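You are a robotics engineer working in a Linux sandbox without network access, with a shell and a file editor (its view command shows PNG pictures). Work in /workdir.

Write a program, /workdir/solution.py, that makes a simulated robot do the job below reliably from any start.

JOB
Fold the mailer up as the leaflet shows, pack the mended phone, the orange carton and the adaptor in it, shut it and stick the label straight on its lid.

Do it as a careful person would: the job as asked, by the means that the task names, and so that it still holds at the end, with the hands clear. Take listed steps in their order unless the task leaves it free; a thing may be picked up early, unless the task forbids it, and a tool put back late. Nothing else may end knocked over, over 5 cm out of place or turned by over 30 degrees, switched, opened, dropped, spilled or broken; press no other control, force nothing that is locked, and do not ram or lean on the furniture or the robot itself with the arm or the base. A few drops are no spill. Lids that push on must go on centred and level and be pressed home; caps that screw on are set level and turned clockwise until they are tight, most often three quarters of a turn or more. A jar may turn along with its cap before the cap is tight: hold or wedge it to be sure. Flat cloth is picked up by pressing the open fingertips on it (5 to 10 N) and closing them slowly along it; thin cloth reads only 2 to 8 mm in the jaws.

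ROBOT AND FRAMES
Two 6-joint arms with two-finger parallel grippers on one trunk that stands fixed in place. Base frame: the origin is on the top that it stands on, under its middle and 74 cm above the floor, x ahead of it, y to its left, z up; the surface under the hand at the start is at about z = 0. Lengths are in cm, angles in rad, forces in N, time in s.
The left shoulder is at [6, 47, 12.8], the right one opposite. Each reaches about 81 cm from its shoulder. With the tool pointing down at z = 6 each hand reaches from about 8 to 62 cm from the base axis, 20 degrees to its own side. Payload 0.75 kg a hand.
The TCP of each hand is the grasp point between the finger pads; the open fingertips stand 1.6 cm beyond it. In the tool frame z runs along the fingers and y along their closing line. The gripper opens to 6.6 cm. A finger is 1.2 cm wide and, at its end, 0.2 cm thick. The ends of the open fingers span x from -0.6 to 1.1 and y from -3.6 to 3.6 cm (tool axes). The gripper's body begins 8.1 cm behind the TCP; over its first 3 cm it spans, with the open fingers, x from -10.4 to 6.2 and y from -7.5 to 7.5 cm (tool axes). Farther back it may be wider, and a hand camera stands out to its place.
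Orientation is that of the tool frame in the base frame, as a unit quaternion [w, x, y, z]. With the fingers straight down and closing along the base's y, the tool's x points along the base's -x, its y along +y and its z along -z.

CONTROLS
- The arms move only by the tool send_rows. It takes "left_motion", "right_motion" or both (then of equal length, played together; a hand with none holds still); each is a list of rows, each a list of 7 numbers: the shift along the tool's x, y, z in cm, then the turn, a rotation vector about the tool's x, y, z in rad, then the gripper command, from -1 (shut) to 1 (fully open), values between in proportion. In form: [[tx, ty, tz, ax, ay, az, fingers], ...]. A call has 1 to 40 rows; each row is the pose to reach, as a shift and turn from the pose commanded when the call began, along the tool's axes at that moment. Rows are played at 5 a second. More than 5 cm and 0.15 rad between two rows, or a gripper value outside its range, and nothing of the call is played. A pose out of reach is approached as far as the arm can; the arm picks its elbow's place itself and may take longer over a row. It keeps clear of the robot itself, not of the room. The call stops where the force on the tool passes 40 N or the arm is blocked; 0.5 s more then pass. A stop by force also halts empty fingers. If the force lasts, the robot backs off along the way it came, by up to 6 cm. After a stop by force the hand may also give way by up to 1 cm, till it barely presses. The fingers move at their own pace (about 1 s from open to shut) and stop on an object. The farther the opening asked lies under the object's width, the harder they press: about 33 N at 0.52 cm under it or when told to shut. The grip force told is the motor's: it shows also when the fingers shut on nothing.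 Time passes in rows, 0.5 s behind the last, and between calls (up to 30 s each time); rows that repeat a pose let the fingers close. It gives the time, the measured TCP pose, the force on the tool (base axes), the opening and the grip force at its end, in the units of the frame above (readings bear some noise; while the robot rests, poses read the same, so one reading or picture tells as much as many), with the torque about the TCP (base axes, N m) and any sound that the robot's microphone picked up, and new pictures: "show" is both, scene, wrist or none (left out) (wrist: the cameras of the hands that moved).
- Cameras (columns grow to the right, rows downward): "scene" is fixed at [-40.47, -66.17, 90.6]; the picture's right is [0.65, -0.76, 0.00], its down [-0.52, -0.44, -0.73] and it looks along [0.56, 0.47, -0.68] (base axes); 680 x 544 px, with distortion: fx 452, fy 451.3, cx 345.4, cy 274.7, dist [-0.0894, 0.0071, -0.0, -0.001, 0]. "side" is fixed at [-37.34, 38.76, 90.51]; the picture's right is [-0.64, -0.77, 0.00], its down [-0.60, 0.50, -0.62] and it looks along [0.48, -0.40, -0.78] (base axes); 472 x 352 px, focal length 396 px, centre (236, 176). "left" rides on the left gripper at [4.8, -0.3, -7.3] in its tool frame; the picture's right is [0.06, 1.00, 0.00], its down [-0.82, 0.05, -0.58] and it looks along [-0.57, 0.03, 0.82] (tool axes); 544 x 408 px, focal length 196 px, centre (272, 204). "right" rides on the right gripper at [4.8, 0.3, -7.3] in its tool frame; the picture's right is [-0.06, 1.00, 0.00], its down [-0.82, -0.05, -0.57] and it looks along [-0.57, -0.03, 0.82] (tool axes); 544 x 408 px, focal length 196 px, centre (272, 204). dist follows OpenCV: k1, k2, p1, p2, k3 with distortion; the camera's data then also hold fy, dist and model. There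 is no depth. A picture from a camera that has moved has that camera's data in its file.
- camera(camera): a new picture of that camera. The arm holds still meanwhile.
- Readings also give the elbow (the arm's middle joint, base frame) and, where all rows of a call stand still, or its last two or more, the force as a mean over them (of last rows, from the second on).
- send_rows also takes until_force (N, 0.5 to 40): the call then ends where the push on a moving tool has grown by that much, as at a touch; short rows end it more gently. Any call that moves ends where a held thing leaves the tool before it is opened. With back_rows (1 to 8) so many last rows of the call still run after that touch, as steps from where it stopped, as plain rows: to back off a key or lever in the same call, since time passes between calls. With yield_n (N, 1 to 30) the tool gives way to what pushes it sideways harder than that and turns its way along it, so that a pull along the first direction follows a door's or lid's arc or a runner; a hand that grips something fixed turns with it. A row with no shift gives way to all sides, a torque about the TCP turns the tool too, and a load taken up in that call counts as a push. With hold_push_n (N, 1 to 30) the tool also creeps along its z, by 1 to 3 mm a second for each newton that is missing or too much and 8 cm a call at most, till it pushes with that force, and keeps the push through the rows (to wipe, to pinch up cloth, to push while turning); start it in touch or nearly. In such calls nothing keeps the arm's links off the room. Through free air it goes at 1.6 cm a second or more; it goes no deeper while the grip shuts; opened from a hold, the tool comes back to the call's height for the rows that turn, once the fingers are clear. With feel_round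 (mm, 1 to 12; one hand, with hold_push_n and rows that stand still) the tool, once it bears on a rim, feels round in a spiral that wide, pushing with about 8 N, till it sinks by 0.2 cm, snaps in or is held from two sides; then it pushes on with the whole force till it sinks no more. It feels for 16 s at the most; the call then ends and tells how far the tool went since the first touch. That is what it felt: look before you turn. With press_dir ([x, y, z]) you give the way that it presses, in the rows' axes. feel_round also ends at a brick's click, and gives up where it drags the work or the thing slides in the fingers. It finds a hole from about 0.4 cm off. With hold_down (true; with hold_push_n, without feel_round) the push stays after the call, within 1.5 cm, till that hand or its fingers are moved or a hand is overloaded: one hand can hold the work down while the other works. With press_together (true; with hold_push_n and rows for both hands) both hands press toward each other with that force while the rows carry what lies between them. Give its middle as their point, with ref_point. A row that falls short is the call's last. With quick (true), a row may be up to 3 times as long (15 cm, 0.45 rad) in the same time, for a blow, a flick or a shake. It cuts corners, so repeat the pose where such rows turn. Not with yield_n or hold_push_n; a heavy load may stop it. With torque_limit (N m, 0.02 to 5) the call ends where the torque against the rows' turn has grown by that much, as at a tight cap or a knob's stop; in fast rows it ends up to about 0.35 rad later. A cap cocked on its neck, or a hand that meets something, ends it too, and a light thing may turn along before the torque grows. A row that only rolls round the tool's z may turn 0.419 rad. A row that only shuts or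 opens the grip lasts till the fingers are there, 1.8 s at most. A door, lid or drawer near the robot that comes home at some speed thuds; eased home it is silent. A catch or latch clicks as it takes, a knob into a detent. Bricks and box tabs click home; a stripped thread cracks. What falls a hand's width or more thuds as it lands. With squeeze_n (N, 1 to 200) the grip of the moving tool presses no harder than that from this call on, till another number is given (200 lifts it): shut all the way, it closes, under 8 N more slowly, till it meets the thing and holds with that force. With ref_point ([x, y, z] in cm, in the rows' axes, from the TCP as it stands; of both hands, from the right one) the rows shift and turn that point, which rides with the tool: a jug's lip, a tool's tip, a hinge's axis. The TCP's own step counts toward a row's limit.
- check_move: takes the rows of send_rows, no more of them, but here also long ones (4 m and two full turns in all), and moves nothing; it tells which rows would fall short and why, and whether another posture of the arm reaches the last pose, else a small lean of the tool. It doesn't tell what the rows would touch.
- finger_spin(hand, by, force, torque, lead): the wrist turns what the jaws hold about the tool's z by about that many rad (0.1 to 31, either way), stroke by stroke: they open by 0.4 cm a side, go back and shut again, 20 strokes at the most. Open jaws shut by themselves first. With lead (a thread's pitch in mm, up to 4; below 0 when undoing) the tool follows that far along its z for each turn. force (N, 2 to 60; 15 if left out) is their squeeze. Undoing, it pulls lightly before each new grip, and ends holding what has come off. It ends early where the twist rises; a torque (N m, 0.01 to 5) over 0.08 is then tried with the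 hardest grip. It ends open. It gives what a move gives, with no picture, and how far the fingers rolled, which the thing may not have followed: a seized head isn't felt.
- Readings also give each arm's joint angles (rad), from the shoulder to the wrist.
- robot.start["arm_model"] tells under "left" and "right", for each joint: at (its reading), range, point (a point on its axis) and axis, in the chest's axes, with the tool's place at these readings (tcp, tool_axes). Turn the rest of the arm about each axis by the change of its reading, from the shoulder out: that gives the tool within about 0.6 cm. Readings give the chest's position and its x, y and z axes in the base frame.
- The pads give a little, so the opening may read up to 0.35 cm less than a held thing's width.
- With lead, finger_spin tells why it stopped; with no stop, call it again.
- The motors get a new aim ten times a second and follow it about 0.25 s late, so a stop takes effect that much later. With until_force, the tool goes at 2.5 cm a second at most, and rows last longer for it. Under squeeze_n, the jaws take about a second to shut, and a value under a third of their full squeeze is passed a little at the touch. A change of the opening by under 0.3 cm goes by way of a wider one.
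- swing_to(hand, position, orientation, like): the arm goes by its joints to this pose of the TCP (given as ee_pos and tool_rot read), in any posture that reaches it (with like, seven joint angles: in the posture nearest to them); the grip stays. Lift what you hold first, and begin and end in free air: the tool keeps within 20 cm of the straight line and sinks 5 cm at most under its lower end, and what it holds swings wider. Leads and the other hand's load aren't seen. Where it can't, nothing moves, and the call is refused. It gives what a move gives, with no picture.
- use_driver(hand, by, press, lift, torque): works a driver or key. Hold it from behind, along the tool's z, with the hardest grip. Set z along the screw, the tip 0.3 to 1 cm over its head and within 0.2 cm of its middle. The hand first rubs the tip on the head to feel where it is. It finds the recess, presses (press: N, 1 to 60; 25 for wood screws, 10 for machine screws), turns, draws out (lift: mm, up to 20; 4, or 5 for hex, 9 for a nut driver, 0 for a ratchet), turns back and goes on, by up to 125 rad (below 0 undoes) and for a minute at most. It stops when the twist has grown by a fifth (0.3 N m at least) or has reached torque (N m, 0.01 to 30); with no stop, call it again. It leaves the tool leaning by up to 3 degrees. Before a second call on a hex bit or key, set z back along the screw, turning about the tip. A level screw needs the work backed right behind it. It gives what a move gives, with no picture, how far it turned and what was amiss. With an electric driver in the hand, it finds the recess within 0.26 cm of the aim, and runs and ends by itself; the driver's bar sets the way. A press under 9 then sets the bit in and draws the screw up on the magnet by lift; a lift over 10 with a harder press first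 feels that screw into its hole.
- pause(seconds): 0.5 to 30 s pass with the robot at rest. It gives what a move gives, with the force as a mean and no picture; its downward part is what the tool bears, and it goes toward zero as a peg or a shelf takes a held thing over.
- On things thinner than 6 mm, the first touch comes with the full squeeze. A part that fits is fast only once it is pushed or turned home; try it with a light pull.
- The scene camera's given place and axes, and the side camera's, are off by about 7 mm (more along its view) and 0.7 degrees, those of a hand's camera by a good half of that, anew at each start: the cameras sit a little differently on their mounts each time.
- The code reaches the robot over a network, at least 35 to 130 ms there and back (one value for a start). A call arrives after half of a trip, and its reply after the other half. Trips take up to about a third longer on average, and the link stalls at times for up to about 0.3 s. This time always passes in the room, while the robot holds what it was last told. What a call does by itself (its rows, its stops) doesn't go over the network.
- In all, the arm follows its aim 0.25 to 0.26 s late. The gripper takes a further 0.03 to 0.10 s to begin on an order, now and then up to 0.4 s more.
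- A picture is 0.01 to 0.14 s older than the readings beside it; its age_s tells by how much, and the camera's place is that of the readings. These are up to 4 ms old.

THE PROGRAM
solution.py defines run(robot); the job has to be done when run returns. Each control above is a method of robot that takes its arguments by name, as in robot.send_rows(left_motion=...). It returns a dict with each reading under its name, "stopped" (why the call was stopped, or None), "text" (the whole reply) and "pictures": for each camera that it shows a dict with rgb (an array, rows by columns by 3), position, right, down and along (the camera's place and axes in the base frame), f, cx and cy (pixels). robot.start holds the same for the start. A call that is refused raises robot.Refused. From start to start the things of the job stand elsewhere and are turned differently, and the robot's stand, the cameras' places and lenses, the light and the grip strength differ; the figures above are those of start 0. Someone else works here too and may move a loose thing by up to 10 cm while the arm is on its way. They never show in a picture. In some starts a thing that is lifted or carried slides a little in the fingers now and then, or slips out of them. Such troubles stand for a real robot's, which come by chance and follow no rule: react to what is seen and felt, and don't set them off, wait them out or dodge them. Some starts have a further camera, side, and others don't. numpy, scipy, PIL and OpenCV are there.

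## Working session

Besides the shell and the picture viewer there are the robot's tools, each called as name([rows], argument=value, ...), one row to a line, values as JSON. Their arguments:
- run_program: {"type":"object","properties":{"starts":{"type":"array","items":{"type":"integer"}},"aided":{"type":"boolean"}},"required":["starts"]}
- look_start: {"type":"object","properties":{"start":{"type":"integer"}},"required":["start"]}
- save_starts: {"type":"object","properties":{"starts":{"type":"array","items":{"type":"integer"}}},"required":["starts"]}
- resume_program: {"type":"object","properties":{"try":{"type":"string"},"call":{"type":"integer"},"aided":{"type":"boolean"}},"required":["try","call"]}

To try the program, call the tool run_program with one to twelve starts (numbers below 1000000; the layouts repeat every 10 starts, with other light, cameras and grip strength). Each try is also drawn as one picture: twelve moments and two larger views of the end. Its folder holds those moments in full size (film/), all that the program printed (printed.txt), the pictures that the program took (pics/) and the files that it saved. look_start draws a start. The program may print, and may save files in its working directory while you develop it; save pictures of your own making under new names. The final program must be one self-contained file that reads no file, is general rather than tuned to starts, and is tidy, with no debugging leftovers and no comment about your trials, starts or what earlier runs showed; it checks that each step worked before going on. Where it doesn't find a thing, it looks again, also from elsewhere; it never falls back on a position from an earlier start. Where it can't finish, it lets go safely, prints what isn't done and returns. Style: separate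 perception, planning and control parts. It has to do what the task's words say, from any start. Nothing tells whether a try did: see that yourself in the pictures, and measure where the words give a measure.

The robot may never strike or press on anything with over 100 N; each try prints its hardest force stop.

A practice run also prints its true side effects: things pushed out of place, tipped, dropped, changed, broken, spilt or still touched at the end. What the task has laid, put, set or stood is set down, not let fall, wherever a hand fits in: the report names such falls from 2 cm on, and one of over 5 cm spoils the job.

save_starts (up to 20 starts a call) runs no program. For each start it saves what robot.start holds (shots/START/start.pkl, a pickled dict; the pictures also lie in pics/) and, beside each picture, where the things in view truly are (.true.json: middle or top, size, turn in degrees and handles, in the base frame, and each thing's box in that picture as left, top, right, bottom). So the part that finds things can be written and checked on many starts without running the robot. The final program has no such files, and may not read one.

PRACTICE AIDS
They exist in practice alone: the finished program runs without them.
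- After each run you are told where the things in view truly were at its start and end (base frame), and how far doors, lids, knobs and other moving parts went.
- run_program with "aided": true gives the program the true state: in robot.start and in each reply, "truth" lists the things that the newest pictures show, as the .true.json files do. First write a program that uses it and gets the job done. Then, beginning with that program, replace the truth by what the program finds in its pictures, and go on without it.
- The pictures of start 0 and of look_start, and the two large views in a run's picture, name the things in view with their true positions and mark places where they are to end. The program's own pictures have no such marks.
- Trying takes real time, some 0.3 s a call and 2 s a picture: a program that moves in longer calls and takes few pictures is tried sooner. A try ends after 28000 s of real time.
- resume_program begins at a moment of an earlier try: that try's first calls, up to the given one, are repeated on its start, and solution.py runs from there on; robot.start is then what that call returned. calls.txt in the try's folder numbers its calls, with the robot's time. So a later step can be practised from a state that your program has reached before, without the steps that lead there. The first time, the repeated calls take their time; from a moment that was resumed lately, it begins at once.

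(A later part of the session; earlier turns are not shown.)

```bash
cd /workdir && cat src/00_head.py src/10_model.py
```

```text
"""Fold a roll-end mailer, pack three things in it, shut it and label it.

The file has six parts: geometry, models, perception, planning, control and the job.
Lengths are in cm, forces in N, panel angles in degrees, joint angles in rad.
"""
import re
from functools import partial
from itertools import product

import cv2
import numpy as np
from scipy.ndimage import map_coordinates
from scipy.spatial.distance import cdist
from scipy.spatial.transform import Rotation


class Failed(Exception):
    """A step could not be done."""


# =============================================================================
# Geometry
# =============================================================================

EX, EY, EZ = np.eye(3)


def vec(*values):
    return np.array(values, float)


def unit(v):
    v = np.asarray(v, float)
    return v / np.linalg.norm(v)


def expm(rotvec):
    """Rotation matrix of a rotation vector."""
    angle = np.sqrt(rotvec @ rotvec)
    if angle < 1e-12:
        return np.eye(3)
    x, y, z = rotvec / angle
    k = np.array([[0, -z, y], [z, 0, -x], [-y, x, 0]])
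    return np.eye(3) + np.sin(angle) * k + (1 - np.cos(angle)) * k @ k


def logm(matrix):
    """Rotation vector of a rotation matrix."""
    return Rotation.from_matrix(matrix).as_rotvec()


def turn(axis, degrees):
    return expm(unit(axis) * np.radians(degrees))


def sind(degrees):
    return np.sin(np.radians(degrees))


def cosd(degrees):
    return np.cos(np.radians(degrees))


def heading(v):
    return np.degrees(np.arctan2(v[1], v[0]))


def wrap(degrees, period=360.0):
    return (degrees + period / 2) % period - period / 2


class Pose:
    """A rigid transform: rotation R, then shift p."""

    def __init__(self, p=(0, 0, 0), R=np.eye(3)):
        self.p, self.R = np.array(p, float), np.array(R, float)

    def __matmul__(self, other):
        if isinstance(other, Pose):
            return Pose(self.p + self.R @ other.p, self.R @ other.R)
        return np.asarray(other, float) @ self.R.T + self.p

    def inv(self):
        return Pose(-self.R.T @ self.p, self.R.T)

    def shifted(self, shift):
        return Pose(self.p + shift, self.R)

    def nudged(self, delta):
        """Shifted by delta[:3] and turned about its own origin by delta[3:]."""
        return Pose(self.p + delta[:3], expm(delta[3:]) @ self.R)

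    def minus(self, other):
        """The nudge that takes the other pose to this one."""
        return np.r_[self.p - other.p, logm(self.R @ other.R.T)]

    @property
    def yaw(self):
        return heading(self.R[:, 0])


def flat_pose(x, y, yaw, z=0.0):
    return Pose((x, y, z), turn(EZ, yaw))


def hinge(point, axis, degrees):
    """The transform that turns about a line."""
    rot = turn(axis, degrees)
    return Pose(point - rot @ np.asarray(point, float), rot)


def jacobian(function, x, step=1e-5):
    value = function(x)
    return value, np.array([(function(x + d) - value) / step for d in np.eye(len(x)) * step]).T


# =============================================================================
# Models: the mailer, the gripper and the arms
# =============================================================================

# The mailer's frame has its origin under the middle of the base, x (u) towards
# the lid, y (v) to the left and z up.
CARD = 0.3
HALF_DEPTH, HALF_WIDTH, WALL = 6.15, 10.3, 7.1
LID_LENGTH, LID_HALF_WIDTH = 11.95, 9.2
SIDES = {"L": 1, "R": -1}


def _make_panels():
    """name: (parent, point on the crease, its axis, outline in the flat blank).

    The base's own angle tips the whole mailer up about the base's back edge.
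    """
    panels = {
        "base": (None, (6.15, 0), (0, 1), [(-6.15, -10.3), (6.15, -10.3), (6.15, 10.3), (-6.15, 10.3)]),
        "front": ("base", (-6.15, 0), (0, 1),
                  [(-6.15, -10), (-6.15, 10), (-13.25, 10), (-13.25, 1.1), (-12.5, 0.8),
                   (-12.15, 0), (-12.5, -0.8), (-13.25, -1.1), (-13.25, -10)]),
        "back": ("base", (6.15, 0), (0, -1), [(6.15, -10), (13.25, -10), (13.25, 10), (6.15, 10)]),
        "lid": ("back", (13.25, 0), (0, -1), [(13.25, -9.2), (25.2, -9.2), (25.2, 9.2), (13.25, 9.2)]),
        "tuck": ("lid", (25.2, 0), (0, -1),
                 [(25.2, -8.8), (29.9, -8.8), (31.25, -8.2), (31.8, -6.8), (31.8, 6.8),
                  (31.25, 8.2), (29.9, 8.8), (25.2, 8.8)]),
    }
    ear = [(6.5, 10), (13.0, 10), (12.85, 13.2), (11.45, 15.7), (6.9, 15.7), (6.5, 15.2)]
    wing = [(13.6, 9.2), (24.5, 9.2), (22.4, 15.4), (18.6, 15.4), (16.6, 14.2), (15.1, 12.75), (14.1, 11.2)]
    for side, s in SIDES.items():
        def add(name, parent, crease, outline, su=1):
            mirrored = [(su * u, s * v) for u, v in outline][::s * su]
            panels[name + side] = (parent, (0, s * crease), (s, 0), mirrored)
        add("outer", "base", 10.3, [(-6.27, 10.3), (6.27, 10.3), (6.27, 17.4), (-6.27, 17.4)])
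        add("top", "outer" + side, 17.4, [(-5.85, 17.4), (5.85, 17.4), (5.85, 18.1), (-5.85, 18.1)])
        add("inner", "top" + side, 18.1, [(-5.85, 18.1), (5.85, 18.1), (5.55, 24.95), (-5.55, 24.95)])
        add("frontear", "front", 10.0, ear, -1)
        add("backear", "back", 10.0, ear)
        add("wing", "lid", 9.2, wing)
    return panels


PANELS = _make_panels()
OUTLINES = {name: np.array([(u, v, CARD / 2) for u, v in panel[3]]) for name, panel in PANELS.items()}


def panel_poses(angles):
    """For each panel the transform from the flat blank to its folded place."""
    poses = {}
    for name, (parent, point, axis, _) in PANELS.items():
        poses[name] = poses[parent] if parent else Pose()
        if angles.get(name):
            poses[name] = poses[name] @ hinge(vec(*point, CARD / 2), vec(*axis, 0), angles[name])
    return poses


def _edge_samples():
    """Points along all panels' outlines, with the edge's direction, its outside and its panel's number."""
    rows = []
    for k, outline in enumerate(OUTLINES.values()):
        for a, b in zip(outline, np.roll(outline, -1, 0)):
            count = round(np.linalg.norm(b - a) / 0.6)
            rows += [(a + (b - a) * (i + 0.5) / count, unit(b - a), k) for i in range(count)]
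    points, along, owner = (np.array(column) for column in zip(*rows))
    return points, along, np.cross(along, EZ), owner


EDGE_POINTS, EDGE_ALONG, EDGE_OUTWARD, EDGE_OWNER = _edge_samples()


def _distance_map(outline, cell=0.1, border=8):
    """The distance from a panel on a grid in its plane, the grid's first corner and its cell."""
    corner = outline[:, :2].min(0) - border
    outside = np.ones(((outline[:, :2].max(0) + border - corner) / cell).astype(int)[::-1], np.uint8)
    cv2.fillPoly(outside, [((outline[:, :2] - corner) / cell).round().astype(np.int32)], 0)
    return cv2.distanceTransform(outside, cv2.DIST_L2, 5) * cell, corner, cell


DISTANCE_MAPS = {name: _distance_map(outline) for name, outline in OUTLINES.items()}


def beside_panel(name, points):
    """How far points of the flat blank's frame lie beside a panel, seen from above."""
    distances, corner, cell = DISTANCE_MAPS[name]
    index = np.clip((points[..., :2] - corner) / cell + 0.5, 0, vec(*distances.shape[::-1]) - 1).astype(int)
    return distances[index[..., 1], index[..., 0]]


def folded_edges(angles):
    """The panels' edge points in the mailer's frame."""
    poses = panel_poses(angles).values()
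    return np.vstack([pose @ EDGE_POINTS[EDGE_OWNER == k] for k, pose in enumerate(poses)])


# Length, width and height of the things to pack, of the label and of its feeder.
ITEMS = {"phone": vec(11.4, 4.8, 1.6), "carton": vec(6.6, 4.6, 1.6), "adaptor": vec(6.4, 3.8, 2.1)}
LABEL = vec(9.0, 6.0, 0.0)
FEEDER = vec(12.0, 12.0, 7.5)
FEEDER_BEHIND_LABEL = 3.8


class Block:
    """A box, by the pose of its middle and its size."""

    def __init__(self, pose, size):
        self.pose, self.size = pose, vec(*size)

    @staticmethod
    def standing(x, y, yaw, size):
        return Block(flat_pose(x, y, yaw, size[2] / 2), size)

    def corners(self):
        return self.pose @ (np.array(list(product((-0.5, 0.5), repeat=3))) * self.size)

    def distances(self, points):
        beyond = np.abs(self.pose.inv() @ points) - self.size / 2
        return np.linalg.norm(np.maximum(beyond, 0), axis=-1) + np.minimum(beyond.max(-1), 0)

    def balls(self):
        """Balls that fill a flat block."""
        radius = self.size[2] / 2 + 0.2
        x, y = (np.linspace(radius - 0.2 - side / 2, side / 2 - radius + 0.2, int(side / 2) + 1) for side in self.size[:2])
        centres = self.pose @ np.array([(a, b, 0) for a in x for b in y])
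        return np.c_[centres, np.full(len(centres), radius)]


# Poses of a hand are those of its tip: the point between the fingers' ends.
TIP = Pose((0.23, 0, 1.65))
FULL_OPENING = 6.6
FINGER_HALF_WIDTH, FINGER_END = 0.5, 0.23


def tool_axes(along, camera_side):
    """Tool axes with the fingers along one direction and the camera towards another."""
    z = unit(along)
    x = unit(camera_side - z * (z @ camera_side))
    return np.column_stack([x, np.cross(z, x), z])


DOWN = tool_axes(-EZ, -EX)
JOINTS = [0, 1, 3, 4, 5, 6]
JOINT_STIFFNESS = vec(8000, 26500, 22700, 1000, 3700, 1040)  # N cm / rad


class Chain:
    """An arm's nominal kinematics, as its motors read it."""

    def __init__(self, start, hand):
        model, chest = start["arm_model"][hand], vec(*start["chest position"])
        self.home = np.array(model["at"])[JOINTS]
        self.limits = np.array(model["range"])[JOINTS]
        self.points = np.array(model["point"])[JOINTS] + chest
        self.axes = np.array([unit(a) for a in np.array(model["axis"])[JOINTS]])
        self.tcp = Pose(chest + model["tcp"], Rotation.from_matrix(np.array(model["tool_axes"]).T).as_matrix())

    def links(self, q):
        """The TCP's pose, and a point and the axis of each joint."""
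        rot, shift, points, axes = np.eye(3), np.zeros(3), [], []
        for point, axis, angle in zip(self.points, self.axes, q - self.home):
            points.append(rot @ point + shift)
            axes.append(rot @ axis)
            step = expm(axis * angle)
            shift = shift + rot @ (point - step @ point)
            rot = rot @ step
        return Pose(shift, rot) @ self.tcp, np.array(points), np.array(axes)

    def forward(self, q):
        return self.links(q)[0]

    def inverse(self, goal, seed):
        q = np.array(seed, float)
        for _ in range(80):
            pose, points, axes = self.links(q)
            error = goal.minus(pose) * [1, 1, 1, 20, 20, 20]
            if np.abs(error).max() < 1e-3:
                break
            jac = np.vstack([np.cross(axes, pose.p - points).T, 20 * axes.T])
            step = np.linalg.solve(jac.T @ jac + 0.01 * np.eye(6), jac.T @ error)
            q += step * min(1.0, 0.3 / np.abs(step).max())
        return q

    def sag_and_play(self, q):
        """Per joint: how far it hangs from its aim, and half the width of its dead band."""
        pose, points, axes = self.links(q)
        lever = np.einsum("ij,ij->i", axes, np.cross(pose @ vec(-1, 0, -11) - points, -EZ))
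        sag = vec(0, 0.38 * lever[1], 9.7, 1.1 * lever[3], 0.4 * lever[4], 0)
        play = vec(1.8, 0.29 * abs(lever[1]), 9.0, 3.6, 4.2, 4.5)
        return sag / 1000, play / 1000

    def deflection(self, q, force, depth):
        """How far each joint's aim has to lead it for the hand to push with this force, so far behind its tip."""
        pose, points, axes = self.links(q)
        return np.cross(axes, pose @ (TIP.p - depth * EZ) - points) @ force / JOINT_STIFFNESS


class ArmModel:
    """Where an arm's tip and camera truly are at given motor readings.

    The 17 calibration values are the joints' offsets, a shift and tilt of the
    arm's foot, and the error of the camera's mount.
    """

    SPREAD = np.r_[[0.015] * 3, [0.04] * 3, [0.25] * 3, [0.005] * 2, [0.6, 0.6, 1.0], [0.006] * 3]

    def __init__(self, chain, mount):
        self.chain, self.nominal_mount = chain, mount
        self.values = np.zeros(17)

    def foot(self, values):
        rot, point = expm(np.r_[values[9:11], 0]), self.chain.points[0]
        return Pose(point - rot @ point + values[6:9], rot)

    def tcp(self, q, values):
        return self.foot(values) @ self.chain.forward(q + values[:6])

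    def tip(self, q):
        return self.tcp(q, self.values) @ TIP

    def camera(self, q, values=None):
        values = self.values if values is None else values
        return self.tcp(q, values) @ self.nominal_mount.nudged(values[11:])

    def joints_for(self, tip, seed):
        offsets = self.values[:6]
        return self.chain.inverse(self.foot(self.values).inv() @ tip @ TIP.inv(), seed + offsets) - offsets
```

```bash
cd /workdir && cat src/35_moves.py
```

```text
# ---- the hands' paths, in the mailer's frame ----

def look_up(table, x):
    """The other columns of a table at a value of its first."""
    first, *others = np.array(table, float).T
    return [np.interp(x, first, column) for column in others]


def finger_at(point, axes, gap, towards):
    """The waypoint (tip pose, opening) that puts the finger on the side `towards` at a point."""
    return Pose(point, axes) @ Pose((0, -np.sign(axes[:, 1] @ towards) * gap / 2, 0)), gap


def backed(waypoint, distance):
    return waypoint[0] @ Pose((0, 0, -distance)), waypoint[1]


def raised(waypoint, height):
    return waypoint[0].shifted(height * EZ), waypoint[1]


def opened(waypoint, gap):
    return waypoint[0], gap


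SHUT_FINGER_EDGES = np.array([(x, s * y, -depth) for depth in np.arange(0, 8, 0.1) for s in (1, -1)
                              for x in (-0.5 - 0.31 * depth, 0.5 + 0.24 * depth)
                              for y in (0.073 * depth, 0.23 + 0.34 * depth)])


def stick_behind(angles, panels, u, v, axes):
    """The waypoint at which the shut fingers just touch the back of level panels, their tip behind a point."""
    pose = panel_poses(angles)[panels[0]]
    points = SHUT_FINGER_EDGES @ (pose.R.T @ axes).T + (u, v, 0)
    behind = np.any([beside_panel(name, points) == 0 for name in panels], axis=0)
    return Pose(pose @ vec(u, v, -points[behind, 2].max()), axes), 0


# A stance is (azimuth, tilt, camera): see Moves.stance.
# (back wall's angle, distance from its crease, v, azimuth, tilt)
BACK_WALL_UP = [(25, 13.9, 14, 90, 56), (38, 13.9, 13.8, 80, 62), (52, 13.5, 13.3, 65, 72), (70, 12, 12, 55, 72),
                (85, 9, 8, 55, 62), (100, 6, 5, 55, 52), (115, 6, 4, 52, 48), (130, 6, 3, 50, 45),
                (145, 6, 3, 45, 42), (160, 6, 3, 45, 42), (170, 6, 3, 45, 42)]
BACK_WALL_RELEASE = [(150, 6, 4, 50, 45), (130, 6, 4, 50, 45), (110, 6, 4, 50, 45), (90, 6, 4, 50, 45), (65, 6, 6, 60, 62)]
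# Strokes of (ear's angle, stance). The lid is in the way of a back ear, so that takes two.
EAR_STROKES = {"front": [[(-15, 150, 25, -60), (15, 140, 22, -60), (45, 120, 22, -30), (75, 100, 22, 0),
                          (105, 100, 22, 0), (135, 80, 20, 0), (170, 60, 22, 0)]],
               "back": [[(-15, 65, 52, 120), (20, 72, 52, 125), (105, 80, 52, 150)],
                        [(35, 165, 40, 10), (90, 165, 33, 0), (170, 168, 33, 0)]]}
# (outer wall's angle, angle of the two further creases, distance from the base, tilt, camera)
SIDE_UP = [(10, 0, 13.7, 30, 30), (25, 4, 13.2, 30, 30), (45, 6, 12.8, 32, 30), (60, 8, 12.6, 35, 30),
           (75, 10, 12.5, 35, 30), (90, 12, 12.5, 35, 25)]
# (inner wall's angle to the base, distance from its crease, tilt, camera, opening, outer (1) or inner (-1) finger)
SIDE_OVER = [(125, 4.6, 35, 20, 4, 1), (140, 4.5, 37, 18, 4, 1), (148, 4.5, 38, 18, 2, 1), (151, 4.4, 34, 18, 0, 1),
             (152, 4.3, 24, 15, 0, -1), (153, 4.2, 23, 15, 3, -1), (154, 4, 24, 15, 6.6, -1)]
SIDE_DOWN = [(161, 4, 31, 15, 6.3, -1), (170, 4, 32, 15, 5.9, -1), (190, 4, 28, 12, 5.7, -1),
             (210, 4, 20, 8, 4.9, -1), (230, 4.2, 12, 4, 3.8, -1)]
# (wing's angle, lid's angle, stance)
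WING_STROKE = [(-15, 8, 45, 45, 170), (15, 8, 45, 45, 170), (45, 8, 60, 28, 150), (75, 3, 75, 25, 150),
               (105, 3, 115, 25, 125), (135, -5, 135, 25, 120), (155, -8, 150, 35, 120), (176, -8, 165, 45, 120)]
# For each thing its v in the box, and the way (u, z, lean) of the middle of its underside.
WAYS_IN = {"phone": (1.5, [(-1.3, 9, 22), (0.3, 5.5, 19), (3.1, 2.2, 18), (3.4, 1.15, 18)]),
           "carton": (4, [(-1.5, 9, 22), (-1.1, 5.5, 10), (-1.4, 2.8, 0), (-1.7, 0.8, -2)]),
           "adaptor": (-3.8, [(-1.5, 9, 22), (-1.1, 5.5, 10), (-1.4, 2.8, 0), (-1.7, 0.5, -1)])}
GRASP_HEIGHT = 0.5
# (lid's angle from shut, tuck flap's angle, the fingers' distances from their crease on lid and flap, tilt)
LID_DOWN = [(99, 59, 1.5, 4.2, 40), (92, 88, 2, 4.3, 40), (70, 100, 3, 4.3, 35), (45, 110, 4, 4.2, 25),
            (33, 110, 4, 4, 20), (22, 100, 4, 3.3, 15)]
# (lid's angle from shut, distance from the flap's crease, lean, tilt)
LID_HOME = [(15, 3.5, 15, 10), (8, 3, 8, 5), (0, 3, 0, 0)]
LID_TOP, LID_MIDDLE = 7.15, 0.2


class Moves:
    """Waypoints for one hand. The figures are the left hand's; for the right hand they are mirrored."""

    def __init__(self, side):
        self.side, self.suffix = side, "L" if side > 0 else "R"
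        self.mirror, self.outward = vec(1, side, 1), side * EY

    def stance(self, azimuth, tilt, camera):
        """Tool axes: the hand leans by tilt towards azimuth, and its camera looks from the heading `camera`."""
        body = vec(cosd(azimuth) * sind(tilt), sind(azimuth) * sind(tilt), cosd(tilt))
        return tool_axes(-self.mirror * body, self.mirror * vec(cosd(camera), sind(camera), 0))

    def at(self, u, v, z, stance, gap=0):
        return Pose(self.mirror * (u, v, z), self.stance(*stance)), gap

    def parked(self):
        """In the base frame."""
        return self.at(26, 30, 27, (0, 0, 135), FULL_OPENING)

    def over_blank(self):
        """Varied poses from which the hand's camera sees the blank, in base axes from its middle."""
        return [self.at(4, 4, 20, (0, 0, 180), FULL_OPENING), self.at(4, 12, 12, (160, 30, 117), FULL_OPENING),
                self.at(12, 4, 15, (0, 0, 59), FULL_OPENING), self.at(6, 12, 11, (29, 32, 31), FULL_OPENING),
                self.at(8, -4, 13, (90, 31, 180), FULL_OPENING)]

    def lookouts(self):
        """Poses, in the base frame, from which the hand's camera looks down on its side of the table."""
        return [self.at(x, y, 22, (azimuth, 25, azimuth + 180), FULL_OPENING)
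                for x, y, azimuth in ((22, 29, -50), (27, 42, -15), (10, 22, -80), (30, 15, -50))]

    def in_notch(self, slack=0.0, z=0.0):
        """Shut fingers in the notch between a back ear and a wing."""
        return self.at(13.8 + slack / 4, 12.3 + slack, z, (90, -7, 0))

    # -- holding --

    def on_back_wall(self):
        return self.at(8.9, -3.5, CARD, (85, 35, 170))

    def on_base(self):
        return self.at(0, -2, CARD, (70, 35, 136))

    def on_base_from_front(self):
        return self.at(-3.3, 4, CARD, (165, 42, 0), 5)

    def on_base_at_back(self):
        return self.at(3, -1, CARD, (100, 30, 0))

    def round_front_wall(self, angle, height=5.3, gap=0):
        pose, _ = self.at(-HALF_DEPTH, 6, CARD / 2 + height, (90, 25, 90))
        return hinge(vec(-HALF_DEPTH, 0, CARD / 2), EY, angle - 90) @ pose, gap

    # -- front and back wall --

    def before_edge(self, distance, z, base_angle=0):
        """One finger before the blank's front edge, which is tipped up about the back crease."""
        edge = hinge(vec(HALF_DEPTH, 0, 0), EY, base_angle) @ (self.mirror * (-13.25, 6, 0))
        return finger_at(edge + (-distance, 0, z), self.stance(180, 8, 90), 5, -EX)

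    def at_front(self, u, z):
        axes = turn(EY, -35) @ self.stance(90, 25, 90)
        return finger_at(self.mirror * (u, 7, z), axes, 3, -EX)

    def behind_front_wall(self, angle):
        u, _, z = panel_poses({"front": angle})["front"] @ vec(-HALF_DEPTH - 5.5, 0, -0.05)
        return self.at_front(u, z)

    def under_wing(self, outside=0.0, z=0.8):
        return self.at(19.8, 14 + outside, z, (90, 52, 90))

    def behind_back_wall(self, angle, distance, v, azimuth, tilt):
        panels = ["back", "backear" + self.suffix, "lid", "wing" + self.suffix]
        return stick_behind({"back": angle}, panels, HALF_DEPTH + distance, self.side * v,
                            self.stance(azimuth, tilt, azimuth))

    # -- ears --

    def round_back_ear(self, wall_angle, ear_angle, gap=0):
        name = "backear" + self.suffix
        pose, _ = self.at(HALF_DEPTH, 13.6, CARD / 2 + 3.8, (90, 40, 90))
        on_ear = panel_poses({"back": 90})["back"].inv() @ pose
        return panel_poses({"back": wall_angle, name: ear_angle})[name] @ on_ear, gap

    def behind_ear(self, wall, stroke, angle, wall_angle=86):
        name = wall + "ear" + self.suffix
        return stick_behind({wall: wall_angle, name: angle}, [name], 9.15 if wall == "back" else -9.15,
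                            self.side * 14.3, self.stance(*look_up(stroke, angle)))

    # -- side walls --

    def on_inner_wall(self, outer, top, inner, distance):
        names = [name + self.suffix for name in ("outer", "top", "inner")]
        return panel_poses(dict(zip(names, (outer, top, inner))))[names[2]] @ (self.mirror * (-1.2, 18.1 + distance, -0.05))

    def under_side(self, v, z):
        return finger_at(self.mirror * (-1.2, v, z), self.stance(90, 30, 30), 4, self.outward)

    def raising_side(self, outer, bend, distance, tilt, camera):
        axes = turn(EY, -5 * outer / 90) @ self.stance(90, tilt, camera)
        return finger_at(self.on_inner_wall(outer, bend, bend, distance - 7.8), axes, 4, self.outward)

    def curling_side(self, angle, distance, tilt, camera, gap, finger):
        top = min(angle - 102, 92)
        axes = turn(EY, -5) @ self.stance(90, tilt, camera)
        return finger_at(self.on_inner_wall(90, top, angle - 90 - top, distance), axes, gap, finger * self.outward)

    def astride_side(self, u, z, lean, gap):
        """A finger on either side of the double wall. Leaning far forward brings the gripper's body down on its ridge."""
        return finger_at(self.mirror * (u, 10.5, z), turn(EY, -lean) @ self.stance(90, 0, 0), gap, self.outward)

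    # -- wings, tuck flap and lid --

    def behind_wing(self, angle, lid_angle=None):
        name = "wing" + self.suffix
        usual, *stance = look_up(WING_STROKE, angle)
        angles = {"back": 86, "lid": usual if lid_angle is None else lid_angle, name: angle}
        return stick_behind(angles, [name], 18.3, self.side * 13.8, self.stance(*stance))

    def round_tuck(self, lid_angle, tuck_angle, gap=0):
        axes = tool_axes(-EX * cosd(20) - self.outward * sind(20), self.outward)
        return panel_poses({"back": 85, "lid": lid_angle, "tuck": tuck_angle})["tuck"] @ Pose(
            self.mirror * (28.8, 2, CARD / 2), axes), gap

    def astride_lid(self, ajar, tuck_angle, on_lid, on_tuck, tilt):
        """One finger behind the lid and one behind the tuck flap."""
        poses = panel_poses({"back": 86, "lid": 94 - ajar, "tuck": tuck_angle})
        a, b = poses["lid"] @ vec(25.2 - on_lid, 0, 0), poses["tuck"] @ vec(25.2 + on_tuck, 0, 0)
        down = np.cross(EY, unit(a - b))
        down *= -np.sign(down[2])
        return Pose((a + b) / 2, tool_axes(down * cosd(tilt) - self.outward * sind(tilt), self.outward)), np.linalg.norm(a - b)

    def on_lid(self, ajar, distance, lean, tilt):
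        point = panel_poses({"back": 87, "lid": 93 - ajar})["lid"] @ vec(25.2 - distance, 0, -CARD / 2)
        return finger_at(point, turn(EY, -lean) @ self.stance(90, tilt, 90), FULL_OPENING, EX)

    # -- packing and labelling --

    def packing(self, name, stage):
        """The tip's pose on the way into the box, for a thing that is held as planned."""
        v, way = WAYS_IN[name]
        u, z, lean = way[stage]
        return Pose(self.mirror * (u, v, z), turn(EY, -lean)) @ Pose((0, 0, GRASP_HEIGHT), self.stance(0, 0, 90))

    def with_label(self, x, z, elevation, gap=0):
        """The fingers point along x and down; the rear or lower one is at (x, z)."""
        axes = tool_axes(vec(cosd(elevation), 0, -sind(elevation)), self.outward)
        return finger_at(vec(x, 0, z), axes, gap, -EX)

    def dabbing(self, u, v=0.0, height=0.0):
        return self.at(u, v, LID_TOP + height, (60, 30, 150))


# ---- where the mailer is worked on ----

WALLS_UP = {"front": 87, "back": 85}
LEFT_ROLLED = {**WALLS_UP, "outerL": 90, "topL": 85, "innerL": 95, "frontearL": 90, "backearL": 90}
TRAY = {**LEFT_ROLLED, "outerR": 90, "topR": 85, "innerR": 95, "frontearR": 90, "backearR": 90}


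def side_keys(moves):
    """The waypoints of the work on one side that need the most room."""
    return ([moves.behind_ear(wall, stroke, angle) for wall, strokes in EAR_STROKES.items() for stroke in strokes
             for angle in (stroke[0][0], stroke[-1][0])]
            + [moves.under_side(26.5, 0.3), moves.curling_side(*SIDE_OVER[0]), moves.astride_side(3, 2, 45, 3)]
            + [moves.raising_side(*row) for row in SIDE_UP[1:5:2]] + [moves.round_front_wall(87, 9, 3)])


def work_phases():
    """For each phase: the mailer's usual place, its shape, and each hand's key waypoints."""
    left, right = Moves(1), Moves(-1)
    walls = {"left": [left.in_notch(), left.on_back_wall(), left.on_base(), left.on_base_at_back(), left.under_wing(3)]
             + [left.behind_back_wall(*row) for row in BACK_WALL_UP[::3]] + side_keys(left),
             "right": [right.in_notch(), right.before_edge(1.5, 0), right.at_front(-15.5, 0.5), right.behind_front_wall(165),
                       right.on_base_from_front(), right.round_front_wall(87, 9, 3)]
             + [right.round_back_ear(90, angle, 3) for angle in (0, -50, -102)]}
    second_side = {"left": [left.round_front_wall(87, 9, 3)] + [left.round_tuck(-5, angle) for angle in (0, 116)],
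                   "right": side_keys(right)}
    for hand, moves in (("left", left), ("right", right)):
        second_side[hand] += [moves.behind_wing(angle) for angle in (-25, 75, 176)]
    packing = {"left": [(left.packing(name, stage), 6) for name in ITEMS for stage in (0, -1)]
               + [backed(left.astride_lid(*LID_DOWN[0]), 4), left.astride_lid(*LID_DOWN[1]), left.dabbing(3)],
               "right": [right.with_label(-2, LID_TOP + 8, 42), right.with_label(-8, LID_TOP + 2, 42, 2)]}
    return {"walls": (flat_pose(25, -2, 0), {}, walls),
            "second side": (flat_pose(23, 5, 0), LEFT_ROLLED, second_side),
            "packing": (flat_pose(28, 2, 0), TRAY, packing)}


def swept_balls(place, angles, keys):
    """The room that the mailer and the grippers take up in a phase."""
    edges = place @ folded_edges(angles)
    return np.vstack([np.c_[edges, np.full(len(edges), 0.3)]]
                     + [hand_balls(place @ pose, gap) for waypoints in keys.values() for pose, gap in waypoints])


def choose_place(hands, phase, room):
    """The place nearest to a phase's usual one at which everything has room and is within reach."""
    usual, angles, keys = phase
    balls = swept_balls(Pose(), angles, keys)
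    steps = sorted(product(range(-6, 5), range(-8, 13), range(-20, 21, 5)), key=lambda d: d[0] ** 2 + d[1] ** 2 / 2 + d[2] ** 2 / 2)
    for needed in (1.2, 0.4):
        for x, y, yaw in steps:
            place = flat_pose(*usual.p[:2] + (x, y), usual.yaw + yaw)
            if room.clearance(np.c_[place @ balls[:, :3], balls[:, 3]], but=["table"]) > needed and all(
                    within_reach(hands[name], place @ pose, gap, room) for name in keys for pose, gap in keys[name]):
                return place
    raise Failed("there is no room to work on the mailer")


def within_reach(hand, tip, gap, room):
    joints = posture(hand.model, tip)
    return (joints is not None and joint_margin(hand.model.chain, joints) > 0.1
            and room.clearance(arm_balls(hand.model, joints, gap), but=["table"]) > 0.3)


def slide_route(start, goal, angles, room):
    """Poses by which the mailer slides over the table past what stands on it."""
    edges = folded_edges(angles)
    balls = np.c_[edges, np.full(len(edges), 0.3)]

    def poses(*corners):
        legs = [(a, b.minus(a)) for a, b in zip(corners, corners[1:])]
        return [a.nudged(d * share) for a, d in legs
                for share in np.linspace(0, 1, int(np.linalg.norm(d * [1, 1, 1, 30, 30, 30])) + 2)[1:]]

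    def cost(route):
        gaps = [room.gaps(np.c_[pose @ edges, balls[:, 3]]) for pose in route]
        crowding = [max(1.5 - gap[name], 0) ** 2 * (0.2 if name in KEEP_OUT else 1) for gap in gaps for name in room.blocks]
        return len(route) + 10 * sum(crowding)

    ways = product(*[(a, (a + b) / 2, b) for a, b in zip((*start.p[:2], start.yaw), (*goal.p[:2], goal.yaw))])
    return min((poses(start, flat_pose(*way), goal) for way in ways), key=cost)


def free_spot(hand, name, taken, room):
    """A place to set a thing aside: clear of the balls `taken`, and easy to pick from again."""
    size, shoulder = ITEMS[name], hand.model.chain.points[0]
    for x, y in sorted(product(range(4, 46, 2), range(20, 58, 2)), key=lambda p: (p[0] - 30) ** 2 + (p[1] - 34) ** 2):
        block = Block.standing(x, y, heading(vec(x, y, 0) - shoulder), size)
        if ((block.distances(taken[:, :3]) - taken[:, 3]).min() > 2.5 and room.clearance(block.balls(), but=["table"]) > 3
                and grasp_for(hand, block, room, 1.5)):
            return block
    raise Failed(f"there is no free spot for the {name}")


def grasp_for(hand, block, room, needed=0.0):
    """The best tip pose to take a thing across its width from above, or None."""
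    options = []
    for sign in (1, -1):
        tip = Pose((*block.pose.p[:2], block.pose.p[2] - block.size[2] / 2 + GRASP_HEIGHT), tool_axes(-EZ, sign * block.pose.R[:, 0]))
        joints = posture(hand.model, tip)
        if joints is not None and posture(hand.model, tip.shifted(6 * EZ)) is not None:
            clearance = room.clearance(arm_balls(hand.model, joints, FULL_OPENING), but=["table"])
            if clearance > needed:
                options.append((min(clearance, 2) + joint_margin(hand.model.chain, joints) - abs(joints[5]) / 4, tip))
    return max(options, key=lambda option: option[0])[1] if options else None
```

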